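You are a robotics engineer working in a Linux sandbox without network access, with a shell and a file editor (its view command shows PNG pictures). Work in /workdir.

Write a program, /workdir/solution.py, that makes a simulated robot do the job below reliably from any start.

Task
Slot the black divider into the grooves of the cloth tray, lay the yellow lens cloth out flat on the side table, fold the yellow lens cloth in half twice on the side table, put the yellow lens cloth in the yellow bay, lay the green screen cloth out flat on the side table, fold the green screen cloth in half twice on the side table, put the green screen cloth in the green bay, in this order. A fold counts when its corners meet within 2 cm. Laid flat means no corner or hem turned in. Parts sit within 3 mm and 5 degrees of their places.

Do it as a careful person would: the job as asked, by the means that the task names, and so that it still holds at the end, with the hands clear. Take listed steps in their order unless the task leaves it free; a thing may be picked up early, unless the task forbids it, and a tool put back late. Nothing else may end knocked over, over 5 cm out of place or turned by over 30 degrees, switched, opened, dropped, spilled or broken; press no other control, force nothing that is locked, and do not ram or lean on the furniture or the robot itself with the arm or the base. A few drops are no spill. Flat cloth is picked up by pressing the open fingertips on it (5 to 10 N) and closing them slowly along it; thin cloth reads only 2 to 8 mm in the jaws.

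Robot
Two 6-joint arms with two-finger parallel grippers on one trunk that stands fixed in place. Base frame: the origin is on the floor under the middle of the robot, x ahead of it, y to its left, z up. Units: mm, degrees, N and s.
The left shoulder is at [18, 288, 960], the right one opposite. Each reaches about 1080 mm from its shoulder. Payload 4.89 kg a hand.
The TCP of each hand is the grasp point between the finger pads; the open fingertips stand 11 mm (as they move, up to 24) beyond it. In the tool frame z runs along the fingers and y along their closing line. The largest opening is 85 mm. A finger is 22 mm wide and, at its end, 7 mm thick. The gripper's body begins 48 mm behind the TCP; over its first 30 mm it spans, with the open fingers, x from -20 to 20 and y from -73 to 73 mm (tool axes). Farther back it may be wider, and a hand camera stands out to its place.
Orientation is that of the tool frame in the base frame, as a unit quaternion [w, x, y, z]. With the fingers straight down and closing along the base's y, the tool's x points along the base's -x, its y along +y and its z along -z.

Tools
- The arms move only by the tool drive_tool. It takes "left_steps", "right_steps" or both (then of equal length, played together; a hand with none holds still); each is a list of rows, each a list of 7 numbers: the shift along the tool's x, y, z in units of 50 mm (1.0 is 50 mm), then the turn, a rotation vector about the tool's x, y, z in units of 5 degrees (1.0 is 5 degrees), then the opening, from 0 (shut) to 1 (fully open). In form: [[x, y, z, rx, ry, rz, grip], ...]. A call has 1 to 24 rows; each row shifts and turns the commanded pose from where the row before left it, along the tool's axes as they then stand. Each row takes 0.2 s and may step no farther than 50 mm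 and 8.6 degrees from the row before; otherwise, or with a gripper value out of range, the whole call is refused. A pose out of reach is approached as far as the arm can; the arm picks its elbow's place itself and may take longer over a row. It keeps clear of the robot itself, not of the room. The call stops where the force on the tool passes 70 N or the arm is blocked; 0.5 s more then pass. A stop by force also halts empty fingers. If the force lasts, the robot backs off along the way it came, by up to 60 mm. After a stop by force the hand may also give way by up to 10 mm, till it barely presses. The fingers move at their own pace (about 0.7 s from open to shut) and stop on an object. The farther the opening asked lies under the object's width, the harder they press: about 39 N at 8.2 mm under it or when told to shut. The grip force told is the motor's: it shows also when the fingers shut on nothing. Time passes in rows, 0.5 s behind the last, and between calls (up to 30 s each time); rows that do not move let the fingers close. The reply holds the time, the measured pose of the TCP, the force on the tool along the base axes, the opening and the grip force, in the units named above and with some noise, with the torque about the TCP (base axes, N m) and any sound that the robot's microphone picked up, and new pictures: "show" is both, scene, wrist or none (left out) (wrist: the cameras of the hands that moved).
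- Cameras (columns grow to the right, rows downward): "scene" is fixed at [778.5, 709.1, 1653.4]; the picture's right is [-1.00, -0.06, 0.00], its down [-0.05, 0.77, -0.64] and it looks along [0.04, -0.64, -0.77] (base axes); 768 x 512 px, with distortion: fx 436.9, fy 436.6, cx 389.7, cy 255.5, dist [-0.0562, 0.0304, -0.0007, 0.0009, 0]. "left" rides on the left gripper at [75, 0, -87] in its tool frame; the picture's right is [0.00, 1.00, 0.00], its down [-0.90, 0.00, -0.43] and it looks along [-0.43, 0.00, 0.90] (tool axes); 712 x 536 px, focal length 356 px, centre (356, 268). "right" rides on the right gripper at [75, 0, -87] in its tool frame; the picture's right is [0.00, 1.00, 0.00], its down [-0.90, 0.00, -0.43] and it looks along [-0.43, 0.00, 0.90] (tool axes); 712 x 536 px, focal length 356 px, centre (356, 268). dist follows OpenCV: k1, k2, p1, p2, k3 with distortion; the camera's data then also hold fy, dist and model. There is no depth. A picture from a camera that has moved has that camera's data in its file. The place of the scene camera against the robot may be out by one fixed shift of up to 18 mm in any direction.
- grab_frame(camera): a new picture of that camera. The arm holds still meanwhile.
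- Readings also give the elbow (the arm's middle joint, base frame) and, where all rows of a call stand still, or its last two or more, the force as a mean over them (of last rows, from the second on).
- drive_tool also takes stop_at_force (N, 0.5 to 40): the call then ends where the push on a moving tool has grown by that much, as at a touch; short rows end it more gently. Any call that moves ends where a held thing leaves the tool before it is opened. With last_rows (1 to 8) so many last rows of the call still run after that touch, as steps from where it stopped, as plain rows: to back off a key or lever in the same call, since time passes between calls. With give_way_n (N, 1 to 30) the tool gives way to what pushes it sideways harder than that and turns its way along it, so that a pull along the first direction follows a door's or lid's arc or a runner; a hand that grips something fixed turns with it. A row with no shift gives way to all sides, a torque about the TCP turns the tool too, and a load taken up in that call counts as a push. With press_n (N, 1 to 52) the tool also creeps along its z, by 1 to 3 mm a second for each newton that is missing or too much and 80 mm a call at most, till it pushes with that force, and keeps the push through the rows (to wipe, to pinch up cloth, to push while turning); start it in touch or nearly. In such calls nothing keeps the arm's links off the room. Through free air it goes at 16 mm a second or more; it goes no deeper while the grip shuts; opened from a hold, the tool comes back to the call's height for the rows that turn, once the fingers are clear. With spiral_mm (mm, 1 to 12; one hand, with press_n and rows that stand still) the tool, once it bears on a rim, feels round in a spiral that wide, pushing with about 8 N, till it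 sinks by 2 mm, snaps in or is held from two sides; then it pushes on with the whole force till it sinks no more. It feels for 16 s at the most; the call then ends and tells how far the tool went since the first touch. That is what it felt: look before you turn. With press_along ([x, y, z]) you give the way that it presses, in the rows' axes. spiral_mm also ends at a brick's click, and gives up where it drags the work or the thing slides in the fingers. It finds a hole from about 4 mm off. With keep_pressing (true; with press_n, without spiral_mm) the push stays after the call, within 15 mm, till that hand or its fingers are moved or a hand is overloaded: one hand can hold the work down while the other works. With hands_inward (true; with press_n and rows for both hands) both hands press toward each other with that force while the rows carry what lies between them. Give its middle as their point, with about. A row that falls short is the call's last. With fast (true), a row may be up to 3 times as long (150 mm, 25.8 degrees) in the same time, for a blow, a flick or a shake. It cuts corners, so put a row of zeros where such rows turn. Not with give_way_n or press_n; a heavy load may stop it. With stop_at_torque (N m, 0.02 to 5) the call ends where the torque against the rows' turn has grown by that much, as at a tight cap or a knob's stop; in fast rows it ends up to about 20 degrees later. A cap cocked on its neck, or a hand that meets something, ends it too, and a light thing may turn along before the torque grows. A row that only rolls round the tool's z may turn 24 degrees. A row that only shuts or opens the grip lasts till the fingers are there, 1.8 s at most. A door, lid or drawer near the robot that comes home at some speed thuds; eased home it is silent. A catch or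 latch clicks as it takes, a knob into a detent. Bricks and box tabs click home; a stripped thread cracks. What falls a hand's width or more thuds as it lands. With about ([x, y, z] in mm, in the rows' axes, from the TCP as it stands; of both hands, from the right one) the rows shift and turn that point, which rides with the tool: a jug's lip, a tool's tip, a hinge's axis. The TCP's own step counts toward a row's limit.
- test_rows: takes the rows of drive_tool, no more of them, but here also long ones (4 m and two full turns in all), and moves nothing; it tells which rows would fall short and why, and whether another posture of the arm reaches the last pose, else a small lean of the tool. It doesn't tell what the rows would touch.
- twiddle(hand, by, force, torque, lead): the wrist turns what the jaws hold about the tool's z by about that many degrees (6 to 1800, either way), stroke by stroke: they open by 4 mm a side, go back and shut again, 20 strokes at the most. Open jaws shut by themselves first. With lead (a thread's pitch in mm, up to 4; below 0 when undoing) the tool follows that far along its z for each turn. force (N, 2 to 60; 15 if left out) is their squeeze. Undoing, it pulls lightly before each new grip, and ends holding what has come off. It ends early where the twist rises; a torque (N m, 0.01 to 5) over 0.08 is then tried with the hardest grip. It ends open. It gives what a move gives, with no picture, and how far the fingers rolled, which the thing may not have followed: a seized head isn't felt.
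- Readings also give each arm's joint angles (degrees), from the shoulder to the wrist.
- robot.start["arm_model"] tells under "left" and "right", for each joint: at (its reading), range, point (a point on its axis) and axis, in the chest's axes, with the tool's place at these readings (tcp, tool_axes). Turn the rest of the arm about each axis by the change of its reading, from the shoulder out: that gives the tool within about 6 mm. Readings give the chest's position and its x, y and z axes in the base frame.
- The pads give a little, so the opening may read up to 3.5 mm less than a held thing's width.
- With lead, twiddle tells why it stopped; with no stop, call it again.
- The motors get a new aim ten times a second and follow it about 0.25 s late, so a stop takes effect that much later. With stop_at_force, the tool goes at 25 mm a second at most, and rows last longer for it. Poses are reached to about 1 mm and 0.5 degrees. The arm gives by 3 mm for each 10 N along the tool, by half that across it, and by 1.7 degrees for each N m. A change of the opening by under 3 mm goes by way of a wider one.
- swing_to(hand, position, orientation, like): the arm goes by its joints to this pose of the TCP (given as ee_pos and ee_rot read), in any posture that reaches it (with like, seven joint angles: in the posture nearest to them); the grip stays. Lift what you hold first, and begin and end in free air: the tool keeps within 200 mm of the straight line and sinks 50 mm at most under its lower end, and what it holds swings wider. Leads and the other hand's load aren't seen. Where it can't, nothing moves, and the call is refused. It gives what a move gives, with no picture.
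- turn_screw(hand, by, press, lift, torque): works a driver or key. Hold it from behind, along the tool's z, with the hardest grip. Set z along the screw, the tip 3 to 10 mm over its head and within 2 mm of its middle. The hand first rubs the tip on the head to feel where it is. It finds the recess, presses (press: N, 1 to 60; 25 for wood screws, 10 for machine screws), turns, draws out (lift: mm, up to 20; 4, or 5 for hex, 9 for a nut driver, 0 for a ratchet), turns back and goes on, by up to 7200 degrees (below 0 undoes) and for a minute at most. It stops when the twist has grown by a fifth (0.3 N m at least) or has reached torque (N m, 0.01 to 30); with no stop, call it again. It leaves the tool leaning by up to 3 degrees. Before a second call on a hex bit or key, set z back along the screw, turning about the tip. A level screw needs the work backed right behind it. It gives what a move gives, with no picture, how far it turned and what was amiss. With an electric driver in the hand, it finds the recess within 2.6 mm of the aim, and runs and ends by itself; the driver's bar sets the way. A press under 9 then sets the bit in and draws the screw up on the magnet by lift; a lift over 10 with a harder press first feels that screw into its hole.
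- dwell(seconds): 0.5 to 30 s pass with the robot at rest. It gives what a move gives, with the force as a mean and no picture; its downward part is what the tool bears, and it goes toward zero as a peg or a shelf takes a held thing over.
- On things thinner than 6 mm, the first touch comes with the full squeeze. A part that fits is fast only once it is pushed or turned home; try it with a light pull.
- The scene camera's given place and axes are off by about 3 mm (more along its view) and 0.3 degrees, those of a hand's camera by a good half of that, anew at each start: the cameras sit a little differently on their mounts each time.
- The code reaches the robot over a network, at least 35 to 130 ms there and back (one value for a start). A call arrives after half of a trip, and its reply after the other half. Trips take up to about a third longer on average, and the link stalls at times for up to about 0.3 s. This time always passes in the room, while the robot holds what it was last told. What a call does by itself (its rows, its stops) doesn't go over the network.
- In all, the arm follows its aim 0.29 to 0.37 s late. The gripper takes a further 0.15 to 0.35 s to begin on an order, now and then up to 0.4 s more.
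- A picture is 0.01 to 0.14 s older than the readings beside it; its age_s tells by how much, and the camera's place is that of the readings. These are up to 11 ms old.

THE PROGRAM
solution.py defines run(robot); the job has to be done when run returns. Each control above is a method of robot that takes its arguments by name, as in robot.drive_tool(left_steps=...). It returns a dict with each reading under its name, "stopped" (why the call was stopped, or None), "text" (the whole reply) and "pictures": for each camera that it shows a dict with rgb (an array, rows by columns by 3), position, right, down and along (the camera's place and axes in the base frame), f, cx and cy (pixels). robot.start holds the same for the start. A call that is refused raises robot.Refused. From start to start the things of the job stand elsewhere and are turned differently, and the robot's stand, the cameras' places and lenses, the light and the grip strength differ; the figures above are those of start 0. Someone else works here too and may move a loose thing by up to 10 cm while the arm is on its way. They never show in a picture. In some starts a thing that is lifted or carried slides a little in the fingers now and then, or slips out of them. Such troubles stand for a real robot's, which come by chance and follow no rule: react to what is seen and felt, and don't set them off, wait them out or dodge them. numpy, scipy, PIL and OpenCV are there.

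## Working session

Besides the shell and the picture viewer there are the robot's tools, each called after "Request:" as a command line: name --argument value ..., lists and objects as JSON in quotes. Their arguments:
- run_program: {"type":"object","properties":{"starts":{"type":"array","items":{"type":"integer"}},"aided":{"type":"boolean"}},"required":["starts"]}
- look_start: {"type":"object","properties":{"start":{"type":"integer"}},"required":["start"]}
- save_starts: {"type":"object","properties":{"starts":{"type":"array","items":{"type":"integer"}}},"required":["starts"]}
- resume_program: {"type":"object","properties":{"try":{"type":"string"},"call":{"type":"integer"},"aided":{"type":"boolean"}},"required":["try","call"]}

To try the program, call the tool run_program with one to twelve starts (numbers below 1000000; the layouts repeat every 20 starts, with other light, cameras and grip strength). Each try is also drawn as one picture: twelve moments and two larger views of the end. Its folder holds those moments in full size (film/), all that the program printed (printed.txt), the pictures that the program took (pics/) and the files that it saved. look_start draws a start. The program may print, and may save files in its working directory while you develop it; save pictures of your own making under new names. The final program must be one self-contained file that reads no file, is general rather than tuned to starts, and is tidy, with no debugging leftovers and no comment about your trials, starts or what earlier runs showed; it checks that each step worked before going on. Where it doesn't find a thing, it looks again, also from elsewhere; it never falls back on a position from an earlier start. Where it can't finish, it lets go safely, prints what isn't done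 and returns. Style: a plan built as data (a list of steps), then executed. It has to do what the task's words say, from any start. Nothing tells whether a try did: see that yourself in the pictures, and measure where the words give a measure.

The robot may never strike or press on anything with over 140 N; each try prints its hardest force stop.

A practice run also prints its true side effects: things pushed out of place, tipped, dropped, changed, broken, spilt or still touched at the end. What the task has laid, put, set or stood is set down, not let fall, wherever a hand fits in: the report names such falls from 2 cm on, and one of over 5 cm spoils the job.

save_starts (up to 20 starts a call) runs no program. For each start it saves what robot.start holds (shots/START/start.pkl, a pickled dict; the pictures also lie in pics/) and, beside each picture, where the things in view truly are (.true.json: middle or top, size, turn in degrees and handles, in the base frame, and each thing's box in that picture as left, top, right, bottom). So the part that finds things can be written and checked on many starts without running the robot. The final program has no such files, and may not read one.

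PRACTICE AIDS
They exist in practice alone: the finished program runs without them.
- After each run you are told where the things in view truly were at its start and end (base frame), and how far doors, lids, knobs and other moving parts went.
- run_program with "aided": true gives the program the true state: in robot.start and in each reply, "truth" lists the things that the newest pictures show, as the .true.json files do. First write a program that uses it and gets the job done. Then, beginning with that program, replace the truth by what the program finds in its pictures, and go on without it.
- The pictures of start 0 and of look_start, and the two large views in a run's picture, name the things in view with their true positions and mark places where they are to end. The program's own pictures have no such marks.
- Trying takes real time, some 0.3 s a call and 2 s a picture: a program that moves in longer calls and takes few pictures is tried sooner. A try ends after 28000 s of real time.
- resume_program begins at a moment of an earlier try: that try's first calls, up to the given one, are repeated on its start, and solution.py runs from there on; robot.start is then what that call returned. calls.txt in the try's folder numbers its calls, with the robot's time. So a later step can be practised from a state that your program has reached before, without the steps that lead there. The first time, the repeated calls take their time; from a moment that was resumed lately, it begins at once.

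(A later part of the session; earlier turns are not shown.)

View /workdir/dev/m0.png

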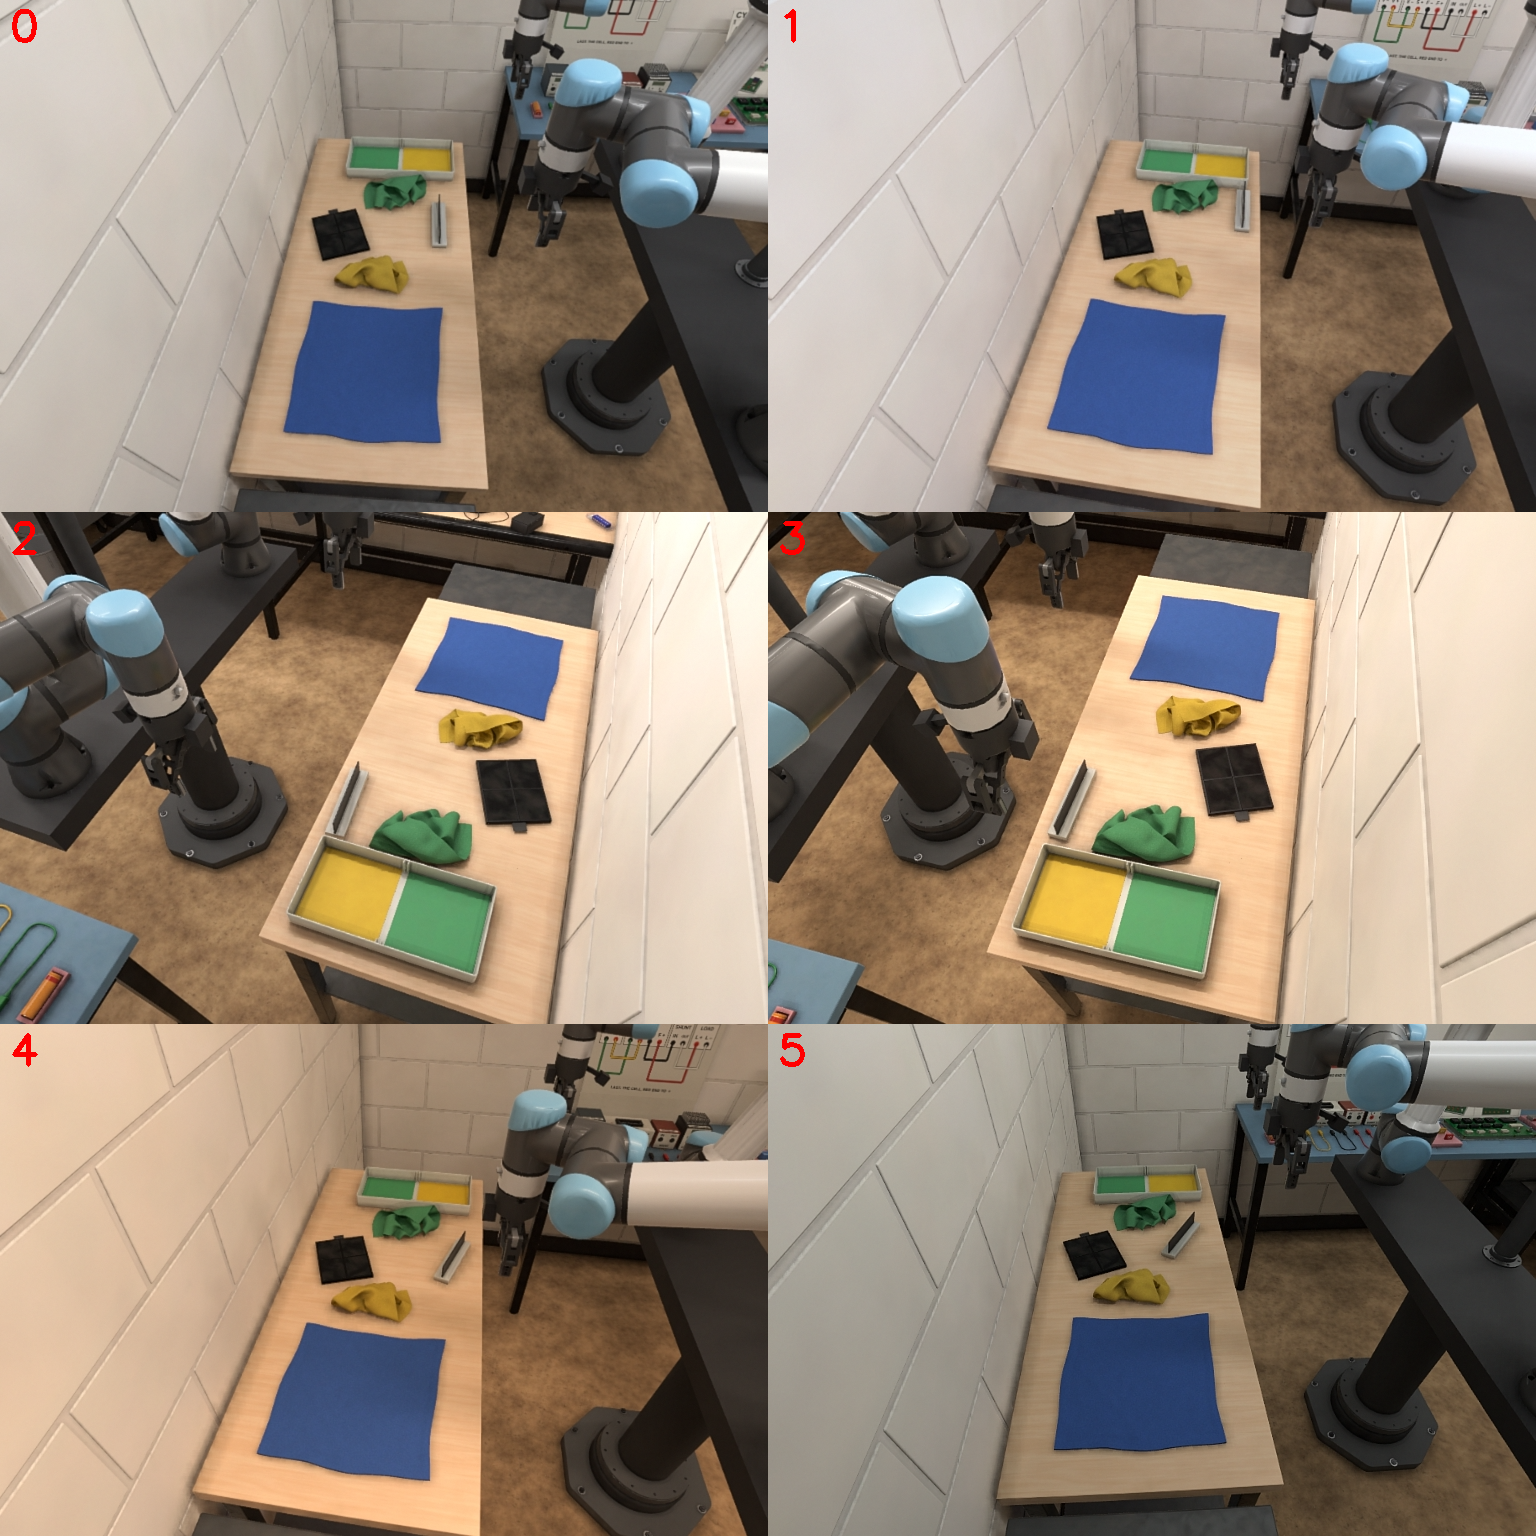

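View /workdir/dev/m6.png

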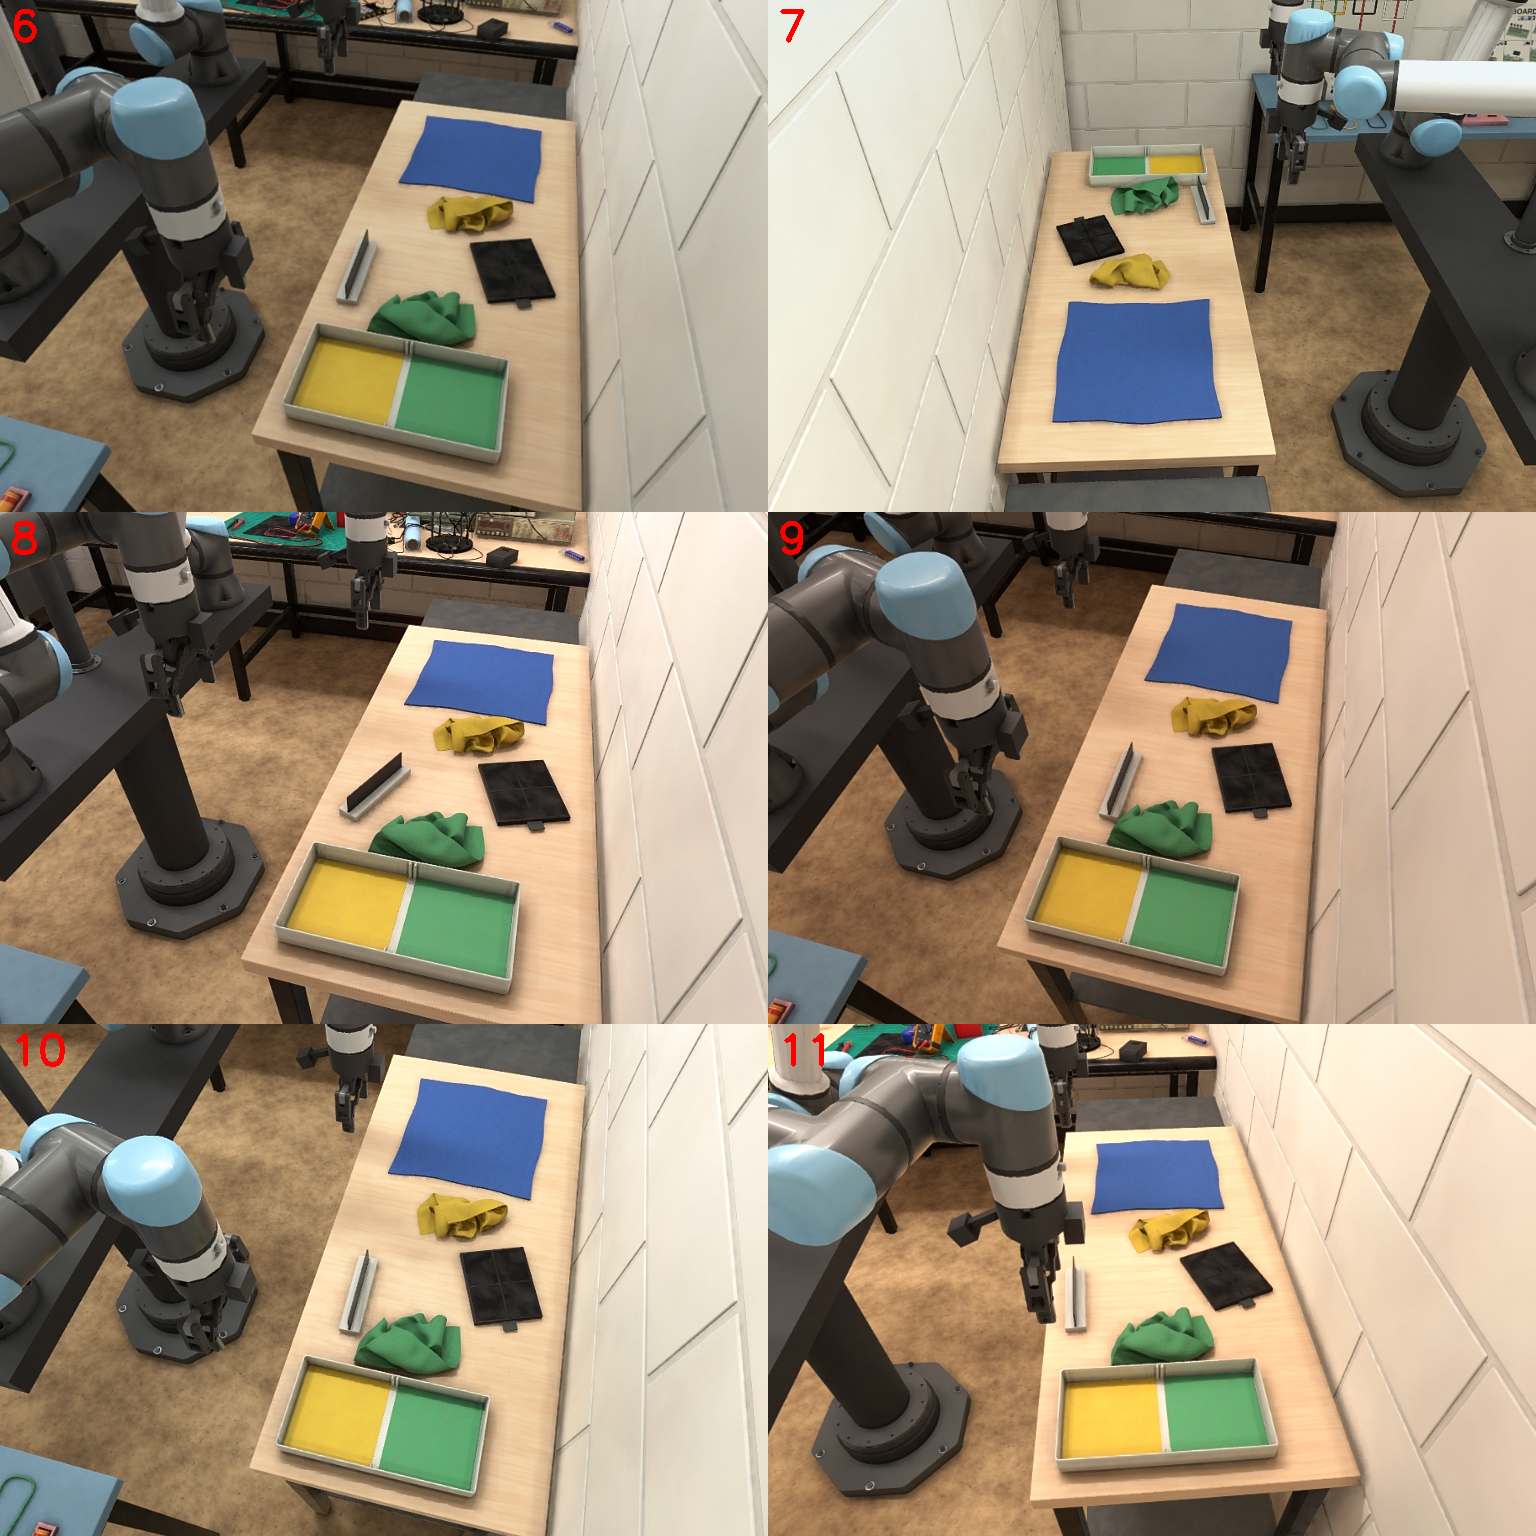

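View /workdir/dev/m12.png

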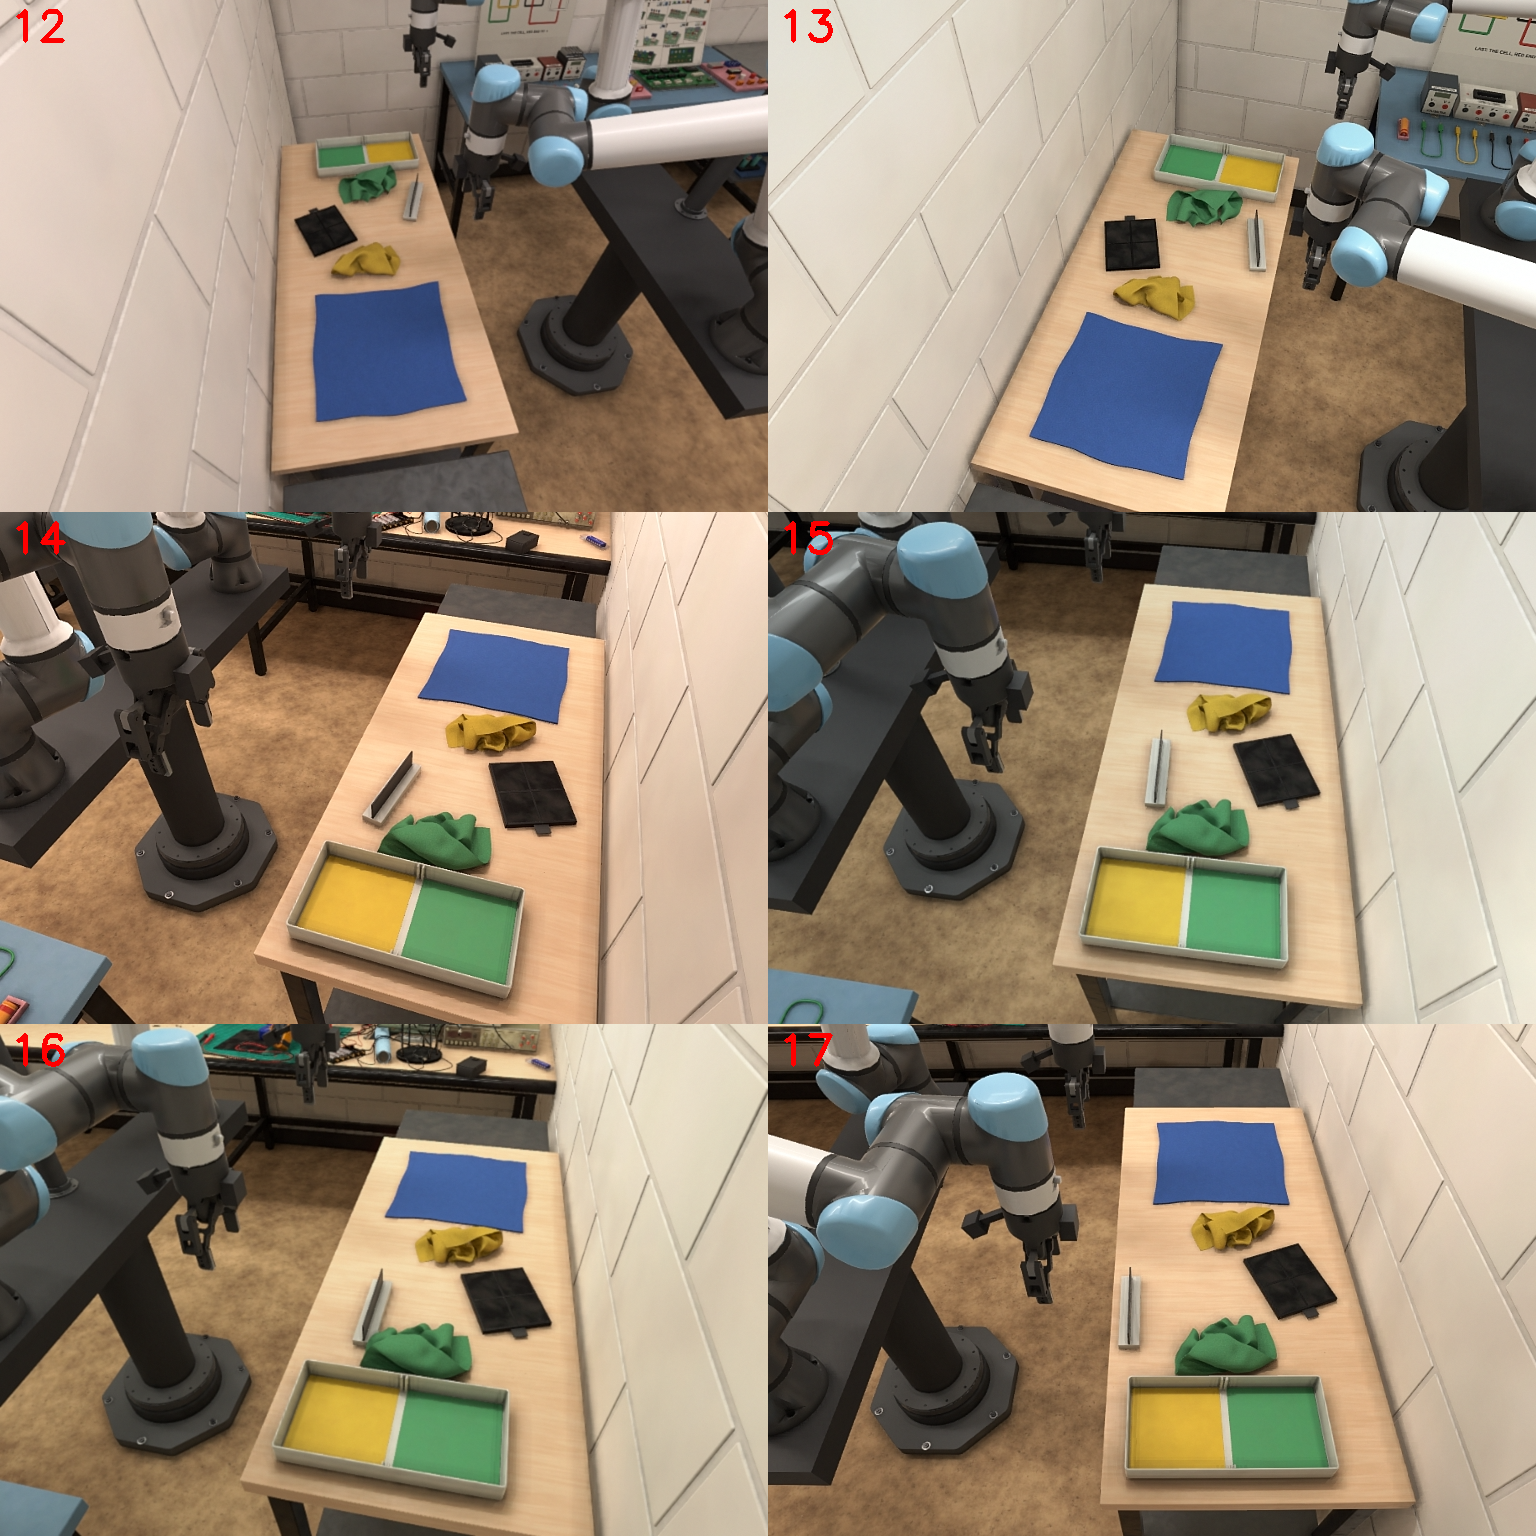

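```bash
cd /workdir; cat > dev/lib0.py <<'E'
import time, pickle, os
import numpy as np, cv2
from scipy.spatial.transform import Rotation as Rot

def quat_R(q): return Rot.from_quat([q[1],q[2],q[3],q[0]]).as_matrix()
DOWN=np.diag([-1.,1.,-1.])
def Rz(a): return Rot.from_euler('z',a,degrees=True).as_matrix()
def tool(yaw=0,tilt=0,tdir=0):
    """fingers down, turned by yaw about vertical, tip leaned by tilt toward the heading tdir"""
    ax=np.array([np.sin(np.radians(tdir)),-np.cos(np.radians(tdir)),0])
    return Rot.from_rotvec(ax*np.radians(tilt)).as_matrix()@Rz(yaw)@DOWN
class Bot:
    def __init__(s,robot):
        s.r=robot; s.last=dict(robot.start); s.grip={h:min(1,robot.start[h+'_finger_gap']/85) for h in('left','right')}
        for h in s.grip:
            if robot.start[h+'_gripper_force']>5: s.grip[h]=0
        s.n=0
    def pose(s,h): return np.array(s.last[h+'_ee_pos'],float),quat_R(s.last[h+'_ee_rot'])
    def call(s,name,**k):
        t=time.time(); r=getattr(s.r,name)(**k); s.last.update(r); s.n+=1
        s.dt=time.time()-t
        if r.get('stopped'): print('  stopped:',r['stopped'])
        return r
    def rows(s,p0,R0,p1,R1,g,n):
        rv=Rot.from_matrix(R0.T@R1).as_rotvec(); out=[]; R=R0
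        for i in range(n):
            out.append([*(R.T@(p1-p0)/n/50),*(np.degrees(rv)/n/5),g]); R=R@Rot.from_rotvec(rv/n).as_matrix()
        return [[float(v) for v in r] for r in out]
    def go(s,step=45,turn=8,show='none',hold=0,n=1,**k):
        tg={h:k.pop(h) for h in('left','right') if h in k}; plan={}
        for h,t in tg.items():
            p0,R0=s.pose(h); p1=p0 if t[0] is None else np.array(t[0],float); R1=R0 if len(t)<2 or t[1] is None else t[1]
            if len(t)>2: s.grip[h]=t[2]
            n=max(n,int(np.ceil(np.linalg.norm(p1-p0)/step)),int(np.ceil(np.degrees(Rot.from_matrix(R0.T@R1).magnitude())/turn)))
            plan[h]=(p0,R0,p1,R1,s.grip[h])
        rows={h:s.rows(*v,n)+[[0,0,0,0,0,0,s.grip[h]]]*hold for h,v in plan.items()}; n+=hold
        for i in range(0,n,24):
            r=s.call('drive_tool',show=show if i+24>=n else 'none',**{h+'_steps':v[i:i+24] for h,v in rows.items()},**k)
            if r['stopped']: break
        print('go %.1fs clock %.1f'%(s.dt,r['clock']),*[(h,r[h+'_ee_pos'],r[h+'_force'],r[h+'_finger_gap']) for h in tg])
        return r
    def look(s,c):
        r=s.call('grab_frame',camera=c); print('look',c,'%.1fs'%s.dt); return r['pictures'][c]
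    def truth(s,names=None):
        t=s.last.get('truth')
        if isinstance(t,dict): t=t.get('things',t)
        for o in t or []:
            if names is None or any(n in o['name'] for n in names): print('   T',{k:v for k,v in o.items() if k!='box'})
E
cat dev/lib0.py > solution.py; cat >> solution.py <<'E'

def run(robot):
    print(os.getcwd(), os.listdir('.'))
    b=Bot(robot); print(type(robot.start['truth'])); 
    r=b.go(left=([760,150,950],tool()),right=([780,-420,930],tool()),show='both')
    print(r['text']); print(r.keys())
    b.truth()
    r=b.go(left=([800,20,900],tool(-20)),right=([800,-300,900],tool()),show='wrist')
    r=b.go(left=([700,250,950],tool()),right=([700,-180,880],tool()),show='wrist')
    r=b.go(right=([700,-300,950],tool()))
    r=b.go(right=([820,-430,900],tool(-90)),show='both')
    print(r['text'])
    r=b.call('dwell',seconds=5); print(b.dt)
E
```

```text
(no output)
```

Request:
run_program --starts '[0]' --aided true

```text
start 0: the program ran to its end; ended at 18 s after 6 calls; force stops 0; side effects: none; picture: runs/002_start0/film.png
truly, at the start (base frame, mm): black divider middle [698.0, -177.0, 767.0], turned -90.0 degrees; yellow lens cloth middle [875.0, 17.0, 759.0]; side table top [860.0, -35.0, 740.0], turned 0.0 degrees; yellow bay top [734.0, -455.0, 744.0], turned -90.0 degrees; green screen cloth middle [827.0, -300.0, 757.0]; green bay top [905.0, -455.0, 744.0], turned -90.0 degrees; divider stand middle [698.0, -176.0, 747.0], turned -90.0 degrees; cloth tray middle [820.0, -455.0, 760.0], turned -90.0 degrees
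truly, at the end (base frame, mm): black divider middle [698.0, -177.0, 767.0], turned -90.0 degrees; yellow lens cloth middle [875.0, 17.0, 759.0]; yellow bay top [734.0, -455.0, 744.0], turned -90.0 degrees; green screen cloth middle [827.0, -300.0, 757.0]; green bay top [905.0, -455.0, 744.0], turned -90.0 degrees; cloth tray middle [820.0, -455.0, 760.0], turned -90.0 degrees; microfibre cloth middle [861.0, 271.0, 743.0]; divider stand middle [698.0, -176.0, 747.0], turned -90.0 degrees; new carbon filter middle [981.0, -136.0, 745.0], turned 20.0 degrees
ellow lens cloth', 'centre': [875.0, 17.0, 759.0], 'corners': [[803.0, 70.0, 746.0], [797.0, -41.0, 741.0], [900.0, -33.0, 749.0], [968.0, 49.0, 764.0]], 'top_z': 796.0}
   T {'name': 'side table', 'top': [860.0, -35.0, 740.0], 'size': [440.0, 1000.0], 'yaw': 0.0}
   T {'name': 'yellow bay', 'top': [734.0, -455.0, 744.0], 'size': [162.0, 163.0], 'yaw': -90.0}
   T {'name': 'green screen cloth', 'centre': [827.0, -300.0, 757.0], 'corners': [[916.0, -234.0, 741.0], [771.0, -255.0, 755.0], [734.0, -349.0, 745.0], [922.0, -322.0, 754.0]], 'top_z': 796.0}
   T {'name': 'green bay', 'top': [905.0, -455.0, 744.0], 'size': [162.0, 163.0], 'yaw': -90.0}
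   T {'name': 'cloth tray', 'centre': [820.0, -455.0, 760.0], 'size': [168.0, 340.0, 40.0], 'yaw': -90.0, 'tilt': 0, 'foot_top_z': [740.0, 780.0]}
   T {'name': 'microfibre cloth', 'centre': [861.0, 271.0, 743.0], 'corners': [[1023.0, 426.0, 744.0], [700.0, 428.0, 743.0], [691.0, 105.0, 743.0], [1015.0, 103.0, 743.0]], 'top_z': 745.0}
   T {'name': 'divider stand', 'centre': [698.0, -176.0, 747.0], 'size': [168.0, 40.0, 14.0], 'yaw': -90.0, 'tilt': 0, 'foot_top_z': [740.0, 754.0]}
   T {'name': 'new carbon filter', 'centre': [981.0, -136.0, 745.0], 'size': [134.0, 10.0, 182.0], 'yaw': 20.0, 'tilt': 90, 'foot_top_z': [740.0, 750.0]}
go 3.2s clock 5.5 ('left', [800.9, 20.3, 900.0], [-0.6, -0.1, -0.5], 85.2) ('right', [799.8, -298.5, 899.3], [1.0, -0.1, 0.5], 85.4)
go 3.6s clock 7.6 ('left', [700.7, 249.7, 951.6], [-0.3, 0.8, 0.2], 85.2) ('right', [699.3, -180.1, 881.5], [0.2, -0.5, -0.9], 85.4)
go 1.5s clock 9.2 ('right', [700.6, -300.5, 950.1], [0.2, -0.3, -0.6], 85.4)
go 5.7s clock 12.3 ('right', [819.5, -430.8, 899.4], [-0.4, 0.2, -0.2], 85.4)
clock: 12.3
left_ee_pos: [700.7, 249.5, 951.5]
left_ee_rot: [-0.002, 0.001, 1.0, 0.002]
left_force: [-0.6, -0.7, -0.1]
left_ft_torque: [-0.03, 0.03, -0.01]
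left_finger_gap: 85.2
left_gripper_force: 0.0
left_joint angles: [3.3, 26.1, 0.0, 86.0, 111.9, 90.2, 3.2]
left_elbow: [245.7, 398.7, 1340.6]
right_ee_pos: [819.5, -430.8, 899.4]
right_ee_rot: [-0.003, 0.707, 0.707, -0.001]
right_force: [-0.4, 0.2, -0.2]
right_ft_torque: [-0.02, 0.04, -0.02]
right_finger_gap: 85.4
right_gripper_force: 0.1
right_joint angles: [-11.0, 41.5, 0.0, 68.9, 110.1, 89.9, 78.9]
right_elbow: [340.5, -463.7, 1274.5]
right joints allow a turn about the tool's z of: [90.0, -250.0]
chest position: [-0.0, 0.1, 960.0]
chest axes: [[1.0, 0.0, 0.0], [0.0, 1.0, -0.0001], [0.0, 0.0001, 1.0]]
3.5131802558898926
```

```bash
cd /workdir; ls -R runs/002_start0; cat runs/002_start0/calls.txt; head -40 runs/002_start0/printed.txt
```

```text
runs/002_start0:
calls.txt
film
film.png
pics
printed.txt
solution.py

runs/002_start0/film:
00_0s.png
01_0s.png
02_3s.png
03_3s.png
04_9s.png
05_9s.png
06_12s.png
07_12s.png
08_18s.png
09_18s.png
10_18s.png
11_18s.png

runs/002_start0/pics:
000_left.json
000_left.png
000_right.json
000_right.png
000_scene.json
000_scene.png
001_left.json
001_left.png
001_right.json
001_right.png
001_scene.json
001_scene.png
002_left.json
002_left.png
002_right.json
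002_right.png
003_left.json
003_left.png
003_right.json
003_right.png
006_right.json
006_right.png
006_scene.json
006_scene.png
1 3.0 s drive_tool
2 5.5 s drive_tool
3 7.6 s drive_tool
4 9.2 s drive_tool
5 12.3 s drive_tool
6 17.9 s dwell
/workdir/runs/002_start0 ['.link', 'solution.py', 'printed.txt', 'pics']
<class 'list'>
go 5.3s clock 3.0 ('left', [758.1, 149.3, 949.8], [-0.4, -0.1, 0.0], 85.2) ('right', [780.8, -420.5, 930.1], [-0.5, -0.4, 0.4], 85.4)
clock: 3.0
left_ee_pos: [758.1, 149.3, 949.8]
left_ee_rot: [0.0, 0.0, 1.0, 0.0]
left_force: [-0.4, -0.1, 0.0]
left_ft_torque: [-0.01, -0.01, -0.01]
left_finger_gap: 85.2
left_gripper_force: 0.1
left_joint angles: [10.9, 37.5, 0.0, 68.1, 105.6, 90.0, 10.9]
left_elbow: [312.7, 364.5, 1297.3]
right_ee_pos: [780.8, -420.5, 930.1]
right_ee_rot: [0.0, 0.0, 1.0, 0.0]
right_force: [-0.5, -0.4, 0.4]
right_ft_torque: [0.02, 0.02, 0.01]
right_finger_gap: 85.4
right_gripper_force: 0.0
right_joint angles: [-10.8, 34.6, 0.0, 76.0, 110.6, 90.0, -10.8]
right_elbow: [299.3, -456.3, 1312.3]
left joints allow a turn about the tool's z of: [180.0, -160.0]
right joints allow a turn about the tool's z of: [180.0, -160.0]
chest position: [0.1, 0.0, 960.0]
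chest axes: [[1.0, 0.0, -0.0001], [0.0, 1.0, 0.0], [0.0001, 0.0, 1.0]]
dict_keys(['stopped', 'text', 'clock', 'left_ee_pos', 'left_ee_rot', 'left_force', 'left_ft_torque', 'left_finger_gap', 'left_gripper_force', 'left_joint angles', 'left_elbow', 'right_ee_pos', 'right_ee_rot', 'right_force', 'right_ft_torque', 'right_finger_gap', 'right_gripper_force', 'right_joint angles', 'right_elbow', "left joints allow a turn about the tool's z of", "right joints allow a turn about the tool's z of", 'chest position', 'chest axes', 'truth', 'pictures'])
   T {'name': 'black divider', 'centre': [698.0, -177.0, 767.0], 'size': [160.0, 3.0, 46.0], 'yaw': -90.0, 'tilt': 0, 'foot_top_z': [744.0, 790.0]}
   T {'name': 'yellow lens cloth', 'centre': [875.0, 17.0, 759.0], 'corners': [[803.0, 70.0, 746.0], [797.0, -41.0, 741.0], [900.0, -33.0, 749.0], [968.0, 49.0, 764.0]], 'top_z': 796.0}
   T {'name': 'side table', 'top': [860.0, -35.0, 740.0], 'size': [440.0, 1000.0], 'yaw': 0.0}
   T {'name': 'yellow bay', 'top': [734.0, -455.0, 744.0], 'size': [162.0, 163.0], 'yaw': -90.0}
   T {'name': 'green screen cloth', 'centre': [827.0, -300.0, 757.0], 'corners': [[916.0, -234.0, 741.0], [771.0, -255.0, 755.0], [734.0, -349.0, 745.0], [922.0, -322.0, 754.0]], 'top_z': 796.0}
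   T {'name': 'green bay', 'top': [905.0, -455.0, 744.0], 'size': [162.0, 163.0], 'yaw': -90.0}
   T {'name': 'cloth tray', 'centre': [820.0, -455.0, 760.0], 'size': [168.0, 340.0, 40.0], 'yaw': -90.0, 'tilt': 0, 'foot_top_z': [740.0, 780.0]}
   T {'name': 'microfibre cloth', 'centre': [861.0, 271.0, 743.0], 'corners': [[1023.0, 426.0, 744.0], [700.0, 428.0, 743.0], [691.0, 105.0, 743.0], [1015.0, 103.0, 743.0]], 'top_z': 745.0}
   T {'name': 'divider stand', 'centre': [698.0, -176.0, 747.0], 'size': [168.0, 40.0, 14.0], 'yaw': -90.0, 'tilt': 0, 'foot_top_z': [740.0, 754.0]}
   T {'name': 'new carbon filter', 'centre': [981.0, -136.0, 745.0], 'size': [134.0, 10.0, 182.0], 'yaw': 20.0, 'tilt': 90, 'foot_top_z': [740.0, 750.0]}
go 3.2s clock 5.5 ('left', [800.9, 20.3, 900.0], [-0.6, -0.1, -0.5], 85.2) ('right', [799.8, -298.5, 899.3], [1.0, -0.1, 0.5], 85.4)
go 3.6s clock 7.6 ('left', [700.7, 249.7, 951.6], [-0.3, 0.8, 0.2], 85.2) ('right', [699.3, -180.1, 881.5], [0.2, -0.5, -0.9], 85.4)
go 1.5s clock 9.2 ('right', [700.6, -300.5, 950.1], [0.2, -0.3, -0.6], 85.4)
go 5.7s clock 12.3 ('right', [819.5, -430.8, 899.4], [-0.4, 0.2, -0.2], 85.4)
clock: 12.3
```

View /workdir/runs/002_start0/film.png

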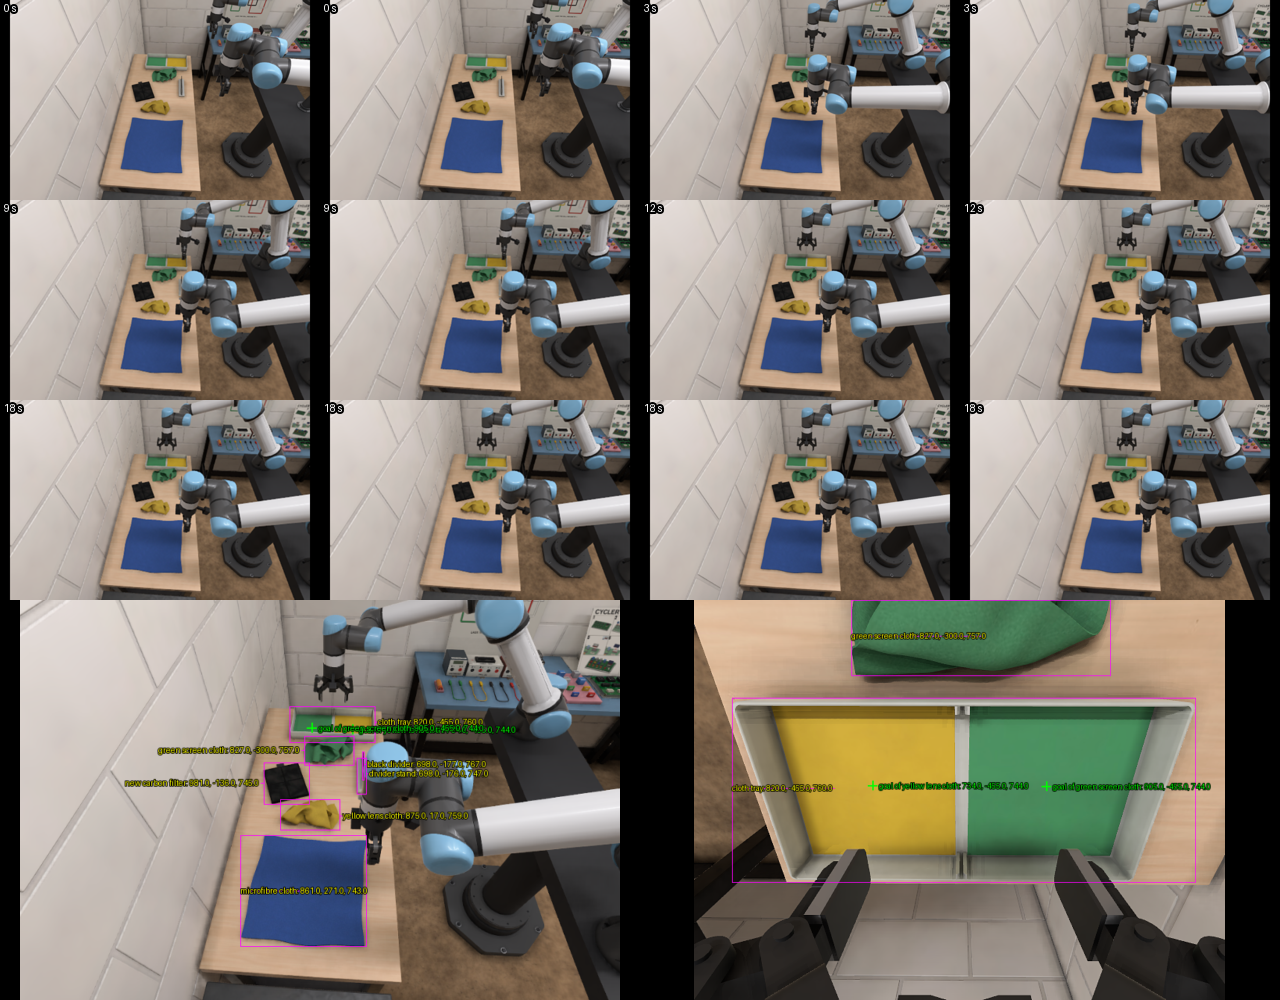

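```bash
cd /workdir; cat > dev/grid.py <<'E'
import sys,cv2,numpy as np,os
# grid.py out cols scale files...
out,cols,sc=sys.argv[1],int(sys.argv[2]),float(sys.argv[3]); ims=[]
for f in sys.argv[4:]:
    im=cv2.imread(f)
    if im is None: continue
    im=cv2.resize(im,None,fx=sc,fy=sc,interpolation=cv2.INTER_AREA if sc<1 else cv2.INTER_CUBIC)
    cv2.putText(im,os.path.basename(f)[:-4],(4,16),0,0.5,(0,0,0),3);cv2.putText(im,os.path.basename(f)[:-4],(4,16),0,0.5,(255,255,255),1); ims.append(im)
H=max(i.shape[0] for i in ims);W=max(i.shape[1] for i in ims)
rows=(len(ims)+cols-1)//cols; G=np.zeros((rows*H,cols*W,3),np.uint8)
for k,im in enumerate(ims): G[k//cols*H:k//cols*H+im.shape[0],k%cols*W:k%cols*W+im.shape[1]]=im
cv2.imwrite(out,G)
E
P=runs/002_start0/pics; python3 dev/grid.py dev/g.png 2 1 $P/001_left.png $P/002_left.png $P/002_right.png $P/003_right.png $P/006_right.png $P/001_right.png
```

```text
(no output)
```

View /workdir/dev/g.png

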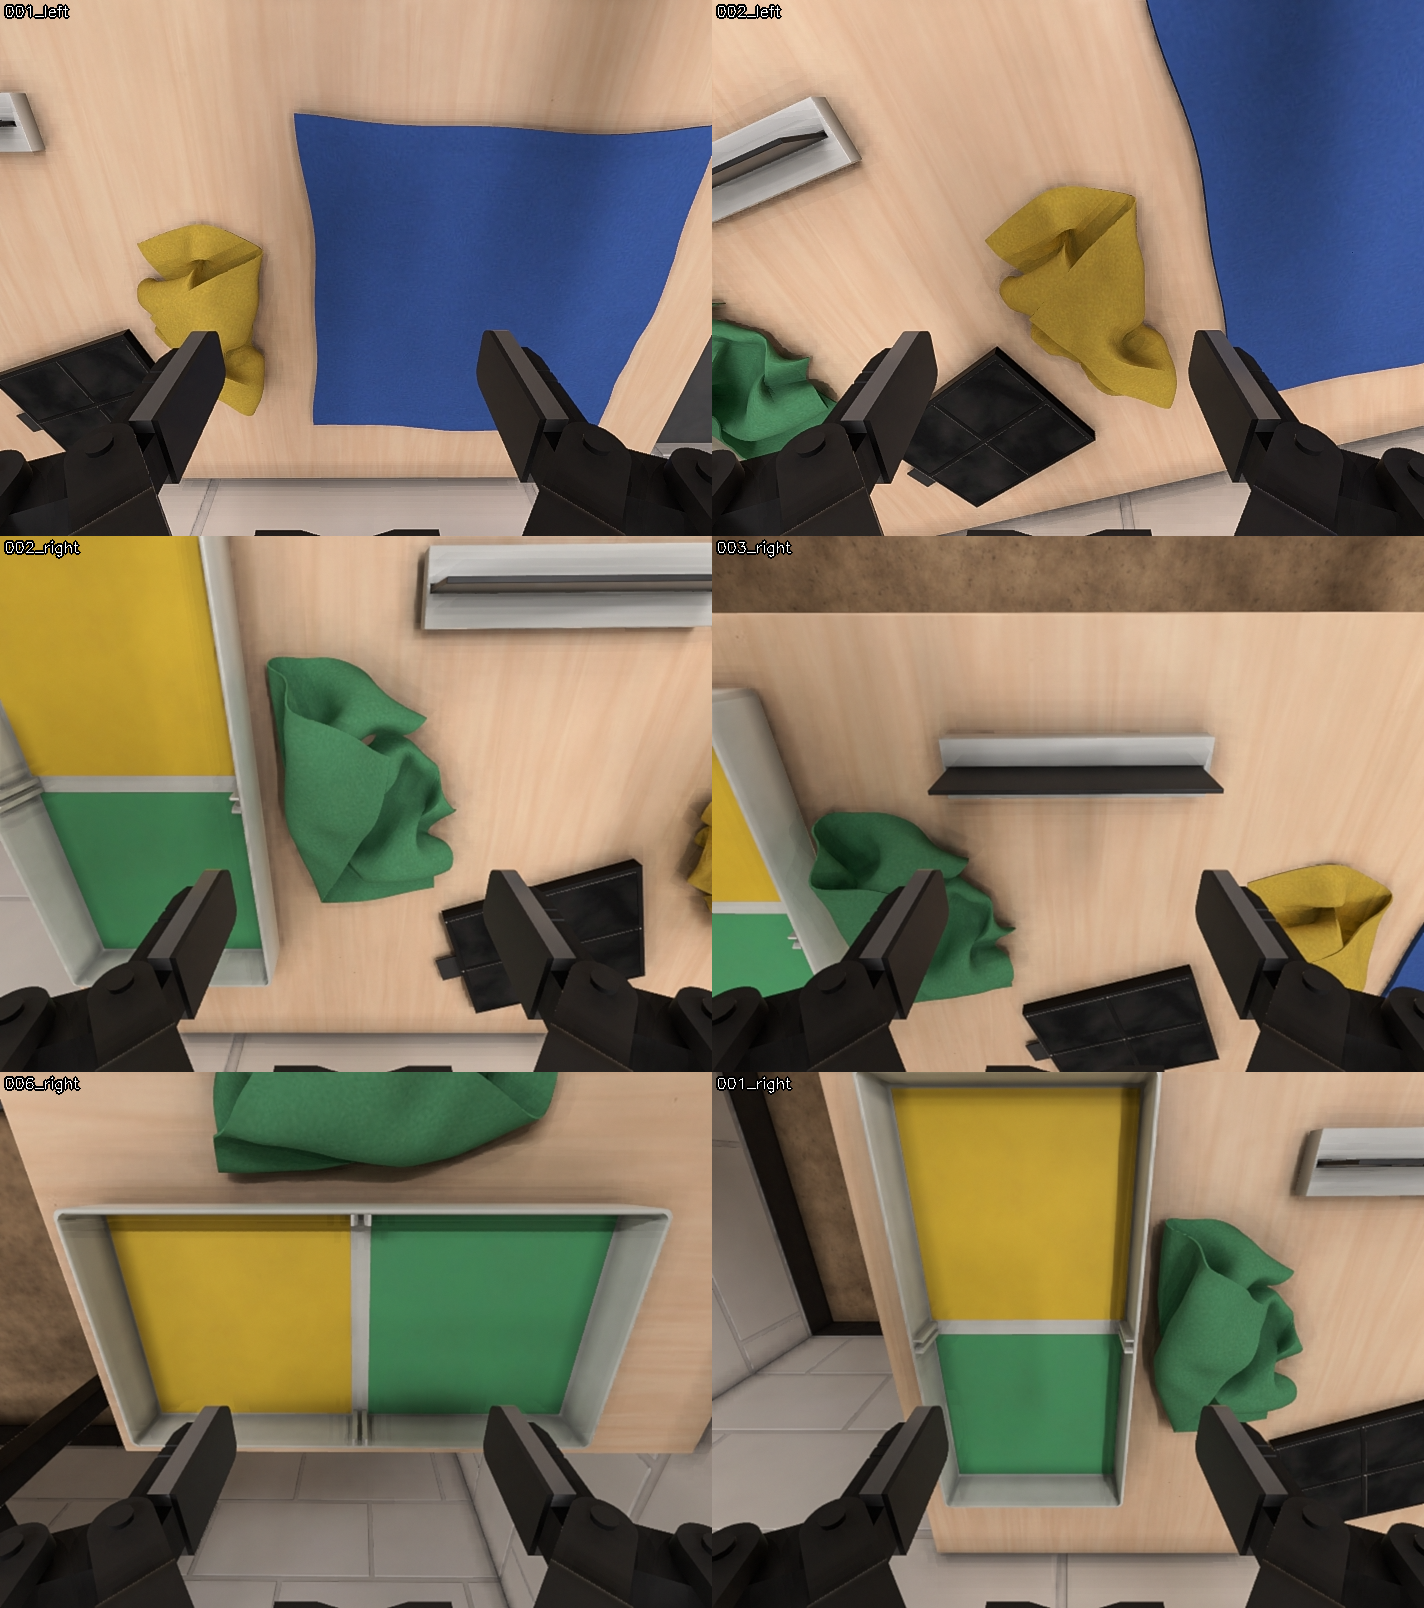

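```bash
cd /workdir; cat >> dev/lib0.py <<'E'
    def pinch(s,h,xy,R,op=40,z=740,force=7,n=8,show='none'):
        p=np.array([xy[0],xy[1],z])
        s.go(**{h:(p-R[:,2]*24+[0,0,60],R,op/85)})
        s.go(**{h:(p-R[:,2]*24+[0,0,8],R)},show=show)
        r=s.call('drive_tool',show='none',press_n=force,press_along=[float(v) for v in R.T@[0,0,-1]],**{h+'_steps':[[0,0,0,0,0,0,op/85]]*5})
        print('press %.1fs'%s.dt,r['clock'],r[h+'_ee_pos'],r[h+'_force'],r[h+'_finger_gap'])
        r=s.call('drive_tool',show=show,press_n=force,press_along=[float(v) for v in R.T@[0,0,-1]],**{h+'_steps':[[0,0,0,0,0,0,float(g)] for g in np.linspace(op/85,0,n+1)[1:]]+[[0,0,0,0,0,0,0]]*2})
        print('close %.1fs'%s.dt,r['clock'],r[h+'_ee_pos'],r[h+'_force'],r[h+'_finger_gap'],r[h+'_gripper_force'])
        s.grip[h]=0
        return r
E
cat dev/lib0.py > solution.py; cat >> solution.py <<'E'

def run(robot):
    b=Bot(robot)
    b.go(left=([760,50,950],tool()))
    r=b.pinch('left',(803,-28),tool(-20),show='wrist'); print(r['text'])
    b.truth(['yellow l'])
    b.go(left=([800,-20,850],None),step=20,show='both'); b.truth(['yellow l'])
    b.go(left=([750,0,1150],tool()),step=30,show='both'); b.truth(['yellow l'])
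    Rs=np.array([[0,0,1],[1,0,0],[0,1,0.]]).T
    b.go(right=([720,-280,1000],tool(90,60,90)),show='both'); b.truth(['yellow l'])
E
```

```text
(no output)
```

Request:
run_program --starts '[0]' --aided true

```text
start 0: the program ran to its end; ended at 22 s after 8 calls; force stops 0; side effects: lens cloth is still touched; picture: runs/003_start0/film.png
truly, at the start (base frame, mm): black divider middle [698.0, -177.0, 767.0], turned -90.0 degrees; yellow lens cloth middle [875.0, 17.0, 759.0]; side table top [860.0, -35.0, 740.0], turned 0.0 degrees; yellow bay top [734.0, -455.0, 744.0], turned -90.0 degrees; green screen cloth middle [827.0, -300.0, 757.0]; green bay top [905.0, -455.0, 744.0], turned -90.0 degrees; divider stand middle [698.0, -176.0, 747.0], turned -90.0 degrees; cloth tray middle [820.0, -455.0, 760.0], turned -90.0 degrees
truly, at the end (base frame, mm): black divider middle [698.0, -177.0, 767.0], turned -90.0 degrees; yellow lens cloth middle [738.0, 1.0, 962.0]; side table top [860.0, -35.0, 740.0], turned 0.0 degrees; yellow bay top [734.0, -455.0, 744.0], turned -90.0 degrees; green screen cloth middle [827.0, -300.0, 757.0]; green bay top [905.0, -455.0, 744.0], turned -90.0 degrees; divider stand middle [698.0, -176.0, 747.0], turned -90.0 degrees; cloth tray middle [820.0, -455.0, 760.0], turned -90.0 degrees; new carbon filter middle [981.0, -136.0, 745.0], turned 20.0 degrees
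go 1.8s clock 2.9 ('left', [758.9, 49.6, 949.6], [-0.5, -0.1, 0.1], 85.2)
go 1.7s clock 5.0 ('left', [804.8, -28.1, 824.9], [-0.5, -0.3, -0.3], 39.8)
go 4.9s clock 6.3 ('left', [801.7, -27.6, 771.6], [0.0, -0.9, -0.8], 39.8)
press 4.9s 8.0 [802.4, -27.4, 763.5] [-1.1, 1.2, 8.2] 40.4
close 15.8s 12.9 [802.3, -27.9, 765.4] [0.9, 0.6, 7.4] 2.1 39.0
clock: 12.9
left_ee_pos: [802.3, -27.9, 765.4]
left_ee_rot: [0.002, 0.177, 0.984, 0.001]
left_force: [0.9, 0.6, 7.4]
left_mean force: [0.59, 1.21, 7.32]
left_ft_torque: [0.07, 0.01, 0.02]
left_finger_gap: 2.1
left_gripper_force: 39.0
left_joint angles: [22.3, 65.3, 0.0, 44.1, 109.7, 90.2, 1.9]
left_elbow: [413.4, 265.4, 1137.1]
right_ee_pos: [507.0, -423.2, 1042.9]
right_ee_rot: [0.0, 0.0, 1.0, 0.0]
right_force: [0.4, -0.2, 1.2]
right_mean force: [-0.01, 0.09, 0.0]
right_ft_torque: [0.01, 0.0, 0.0]
right_finger_gap: 85.4
right_gripper_force: 0.1
right_joint angles: [-17.8, -7.2, 0.0, 111.5, 104.3, 90.0, -17.8]
right_elbow: [11.9, -397.0, 1382.2]
left joints allow a turn about the tool's z of: [170.0, -170.0]
chest position: [-0.2, 0.0, 960.0]
chest axes: [[1.0, 0.0, 0.0002], [0.0, 1.0, 0.0], [-0.0002, 0.0, 1.0]]
   T {'name': 'yellow lens cloth', 'centre': [873.0, 13.0, 757.0], 'corners': [[967.0, 52.0, 763.0], [795.0, 58.0, 748.0], [787.0, -22.0, 750.0], [953.0, 16.0, 756.0]], 'top_z': 791.0}
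go 9.4s clock 15.6 ('left', [800.6, -20.3, 845.0], [-0.2, -0.1, 0.0], 1.3)
   T {'name': 'yellow lens cloth', 'centre': [870.0, 12.0, 765.0], 'corners': [[951.0, 80.0, 753.0], [779.0, 33.0, 771.0], [801.0, -55.0, 774.0], [944.0, 10.0, 744.0]], 'top_z': 830.0}
go 10.2s clock 18.6 ('left', [750.2, -0.8, 1146.2], [0.4, -0.2, -0.9], 1.3)
   T {'name': 'yellow lens cloth', 'centre': [738.0, 1.0, 963.0], 'corners': [[722.0, 65.0, 899.0], [685.0, -45.0, 880.0], [738.0, -63.0, 831.0], [773.0, 34.0, 876.0]], 'top_z': 1131.0}
go 11.0s clock 22.3 ('right', [720.5, -280.4, 999.8], [-0.7, 0.5, 0.3], 85.4)
   T {'name': 'yellow lens cloth', 'centre': [738.0, 1.0, 962.0], 'corners': [[788.0, 24.0, 943.0], [671.0, 16.0, 878.0], [692.0, -37.0, 829.0], [774.0, -33.0, 859.0]], 'top_z': 1131.0}
```

```bash
cd /workdir; P=runs/003_start0/pics; ls $P/*.png; python3 dev/grid.py dev/g.png 2 1 $P/003_left.png $P/005_left.png $P/006_left.png $P/007_left.png $P/008_right.png $P/008_scene.png
```

```text
runs/003_start0/pics/000_left.png
runs/003_start0/pics/000_right.png
runs/003_start0/pics/000_scene.png
runs/003_start0/pics/004_left.png
runs/003_start0/pics/006_left.png
runs/003_start0/pics/008_left.png
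runs/003_start0/pics/008_scene.png
runs/003_start0/pics/009_left.png
runs/003_start0/pics/009_scene.png
runs/003_start0/pics/010_right.png
runs/003_start0/pics/010_scene.png[ WARN:0@0.017] global loadsave.cpp:275 findDecoder imread_('runs/003_start0/pics/003_left.png'): can't open/read file: check file path/integrity
[ WARN:0@0.017] global loadsave.cpp:275 findDecoder imread_('runs/003_start0/pics/005_left.png'): can't open/read file: check file path/integrity
[ WARN:0@0.043] global loadsave.cpp:275 findDecoder imread_('runs/003_start0/pics/007_left.png'): can't open/read file: check file path/integrity
[ WARN:0@0.043] global loadsave.cpp:275 findDecoder imread_('runs/003_start0/pics/008_right.png'): can't open/read file: check file path/integrity
```

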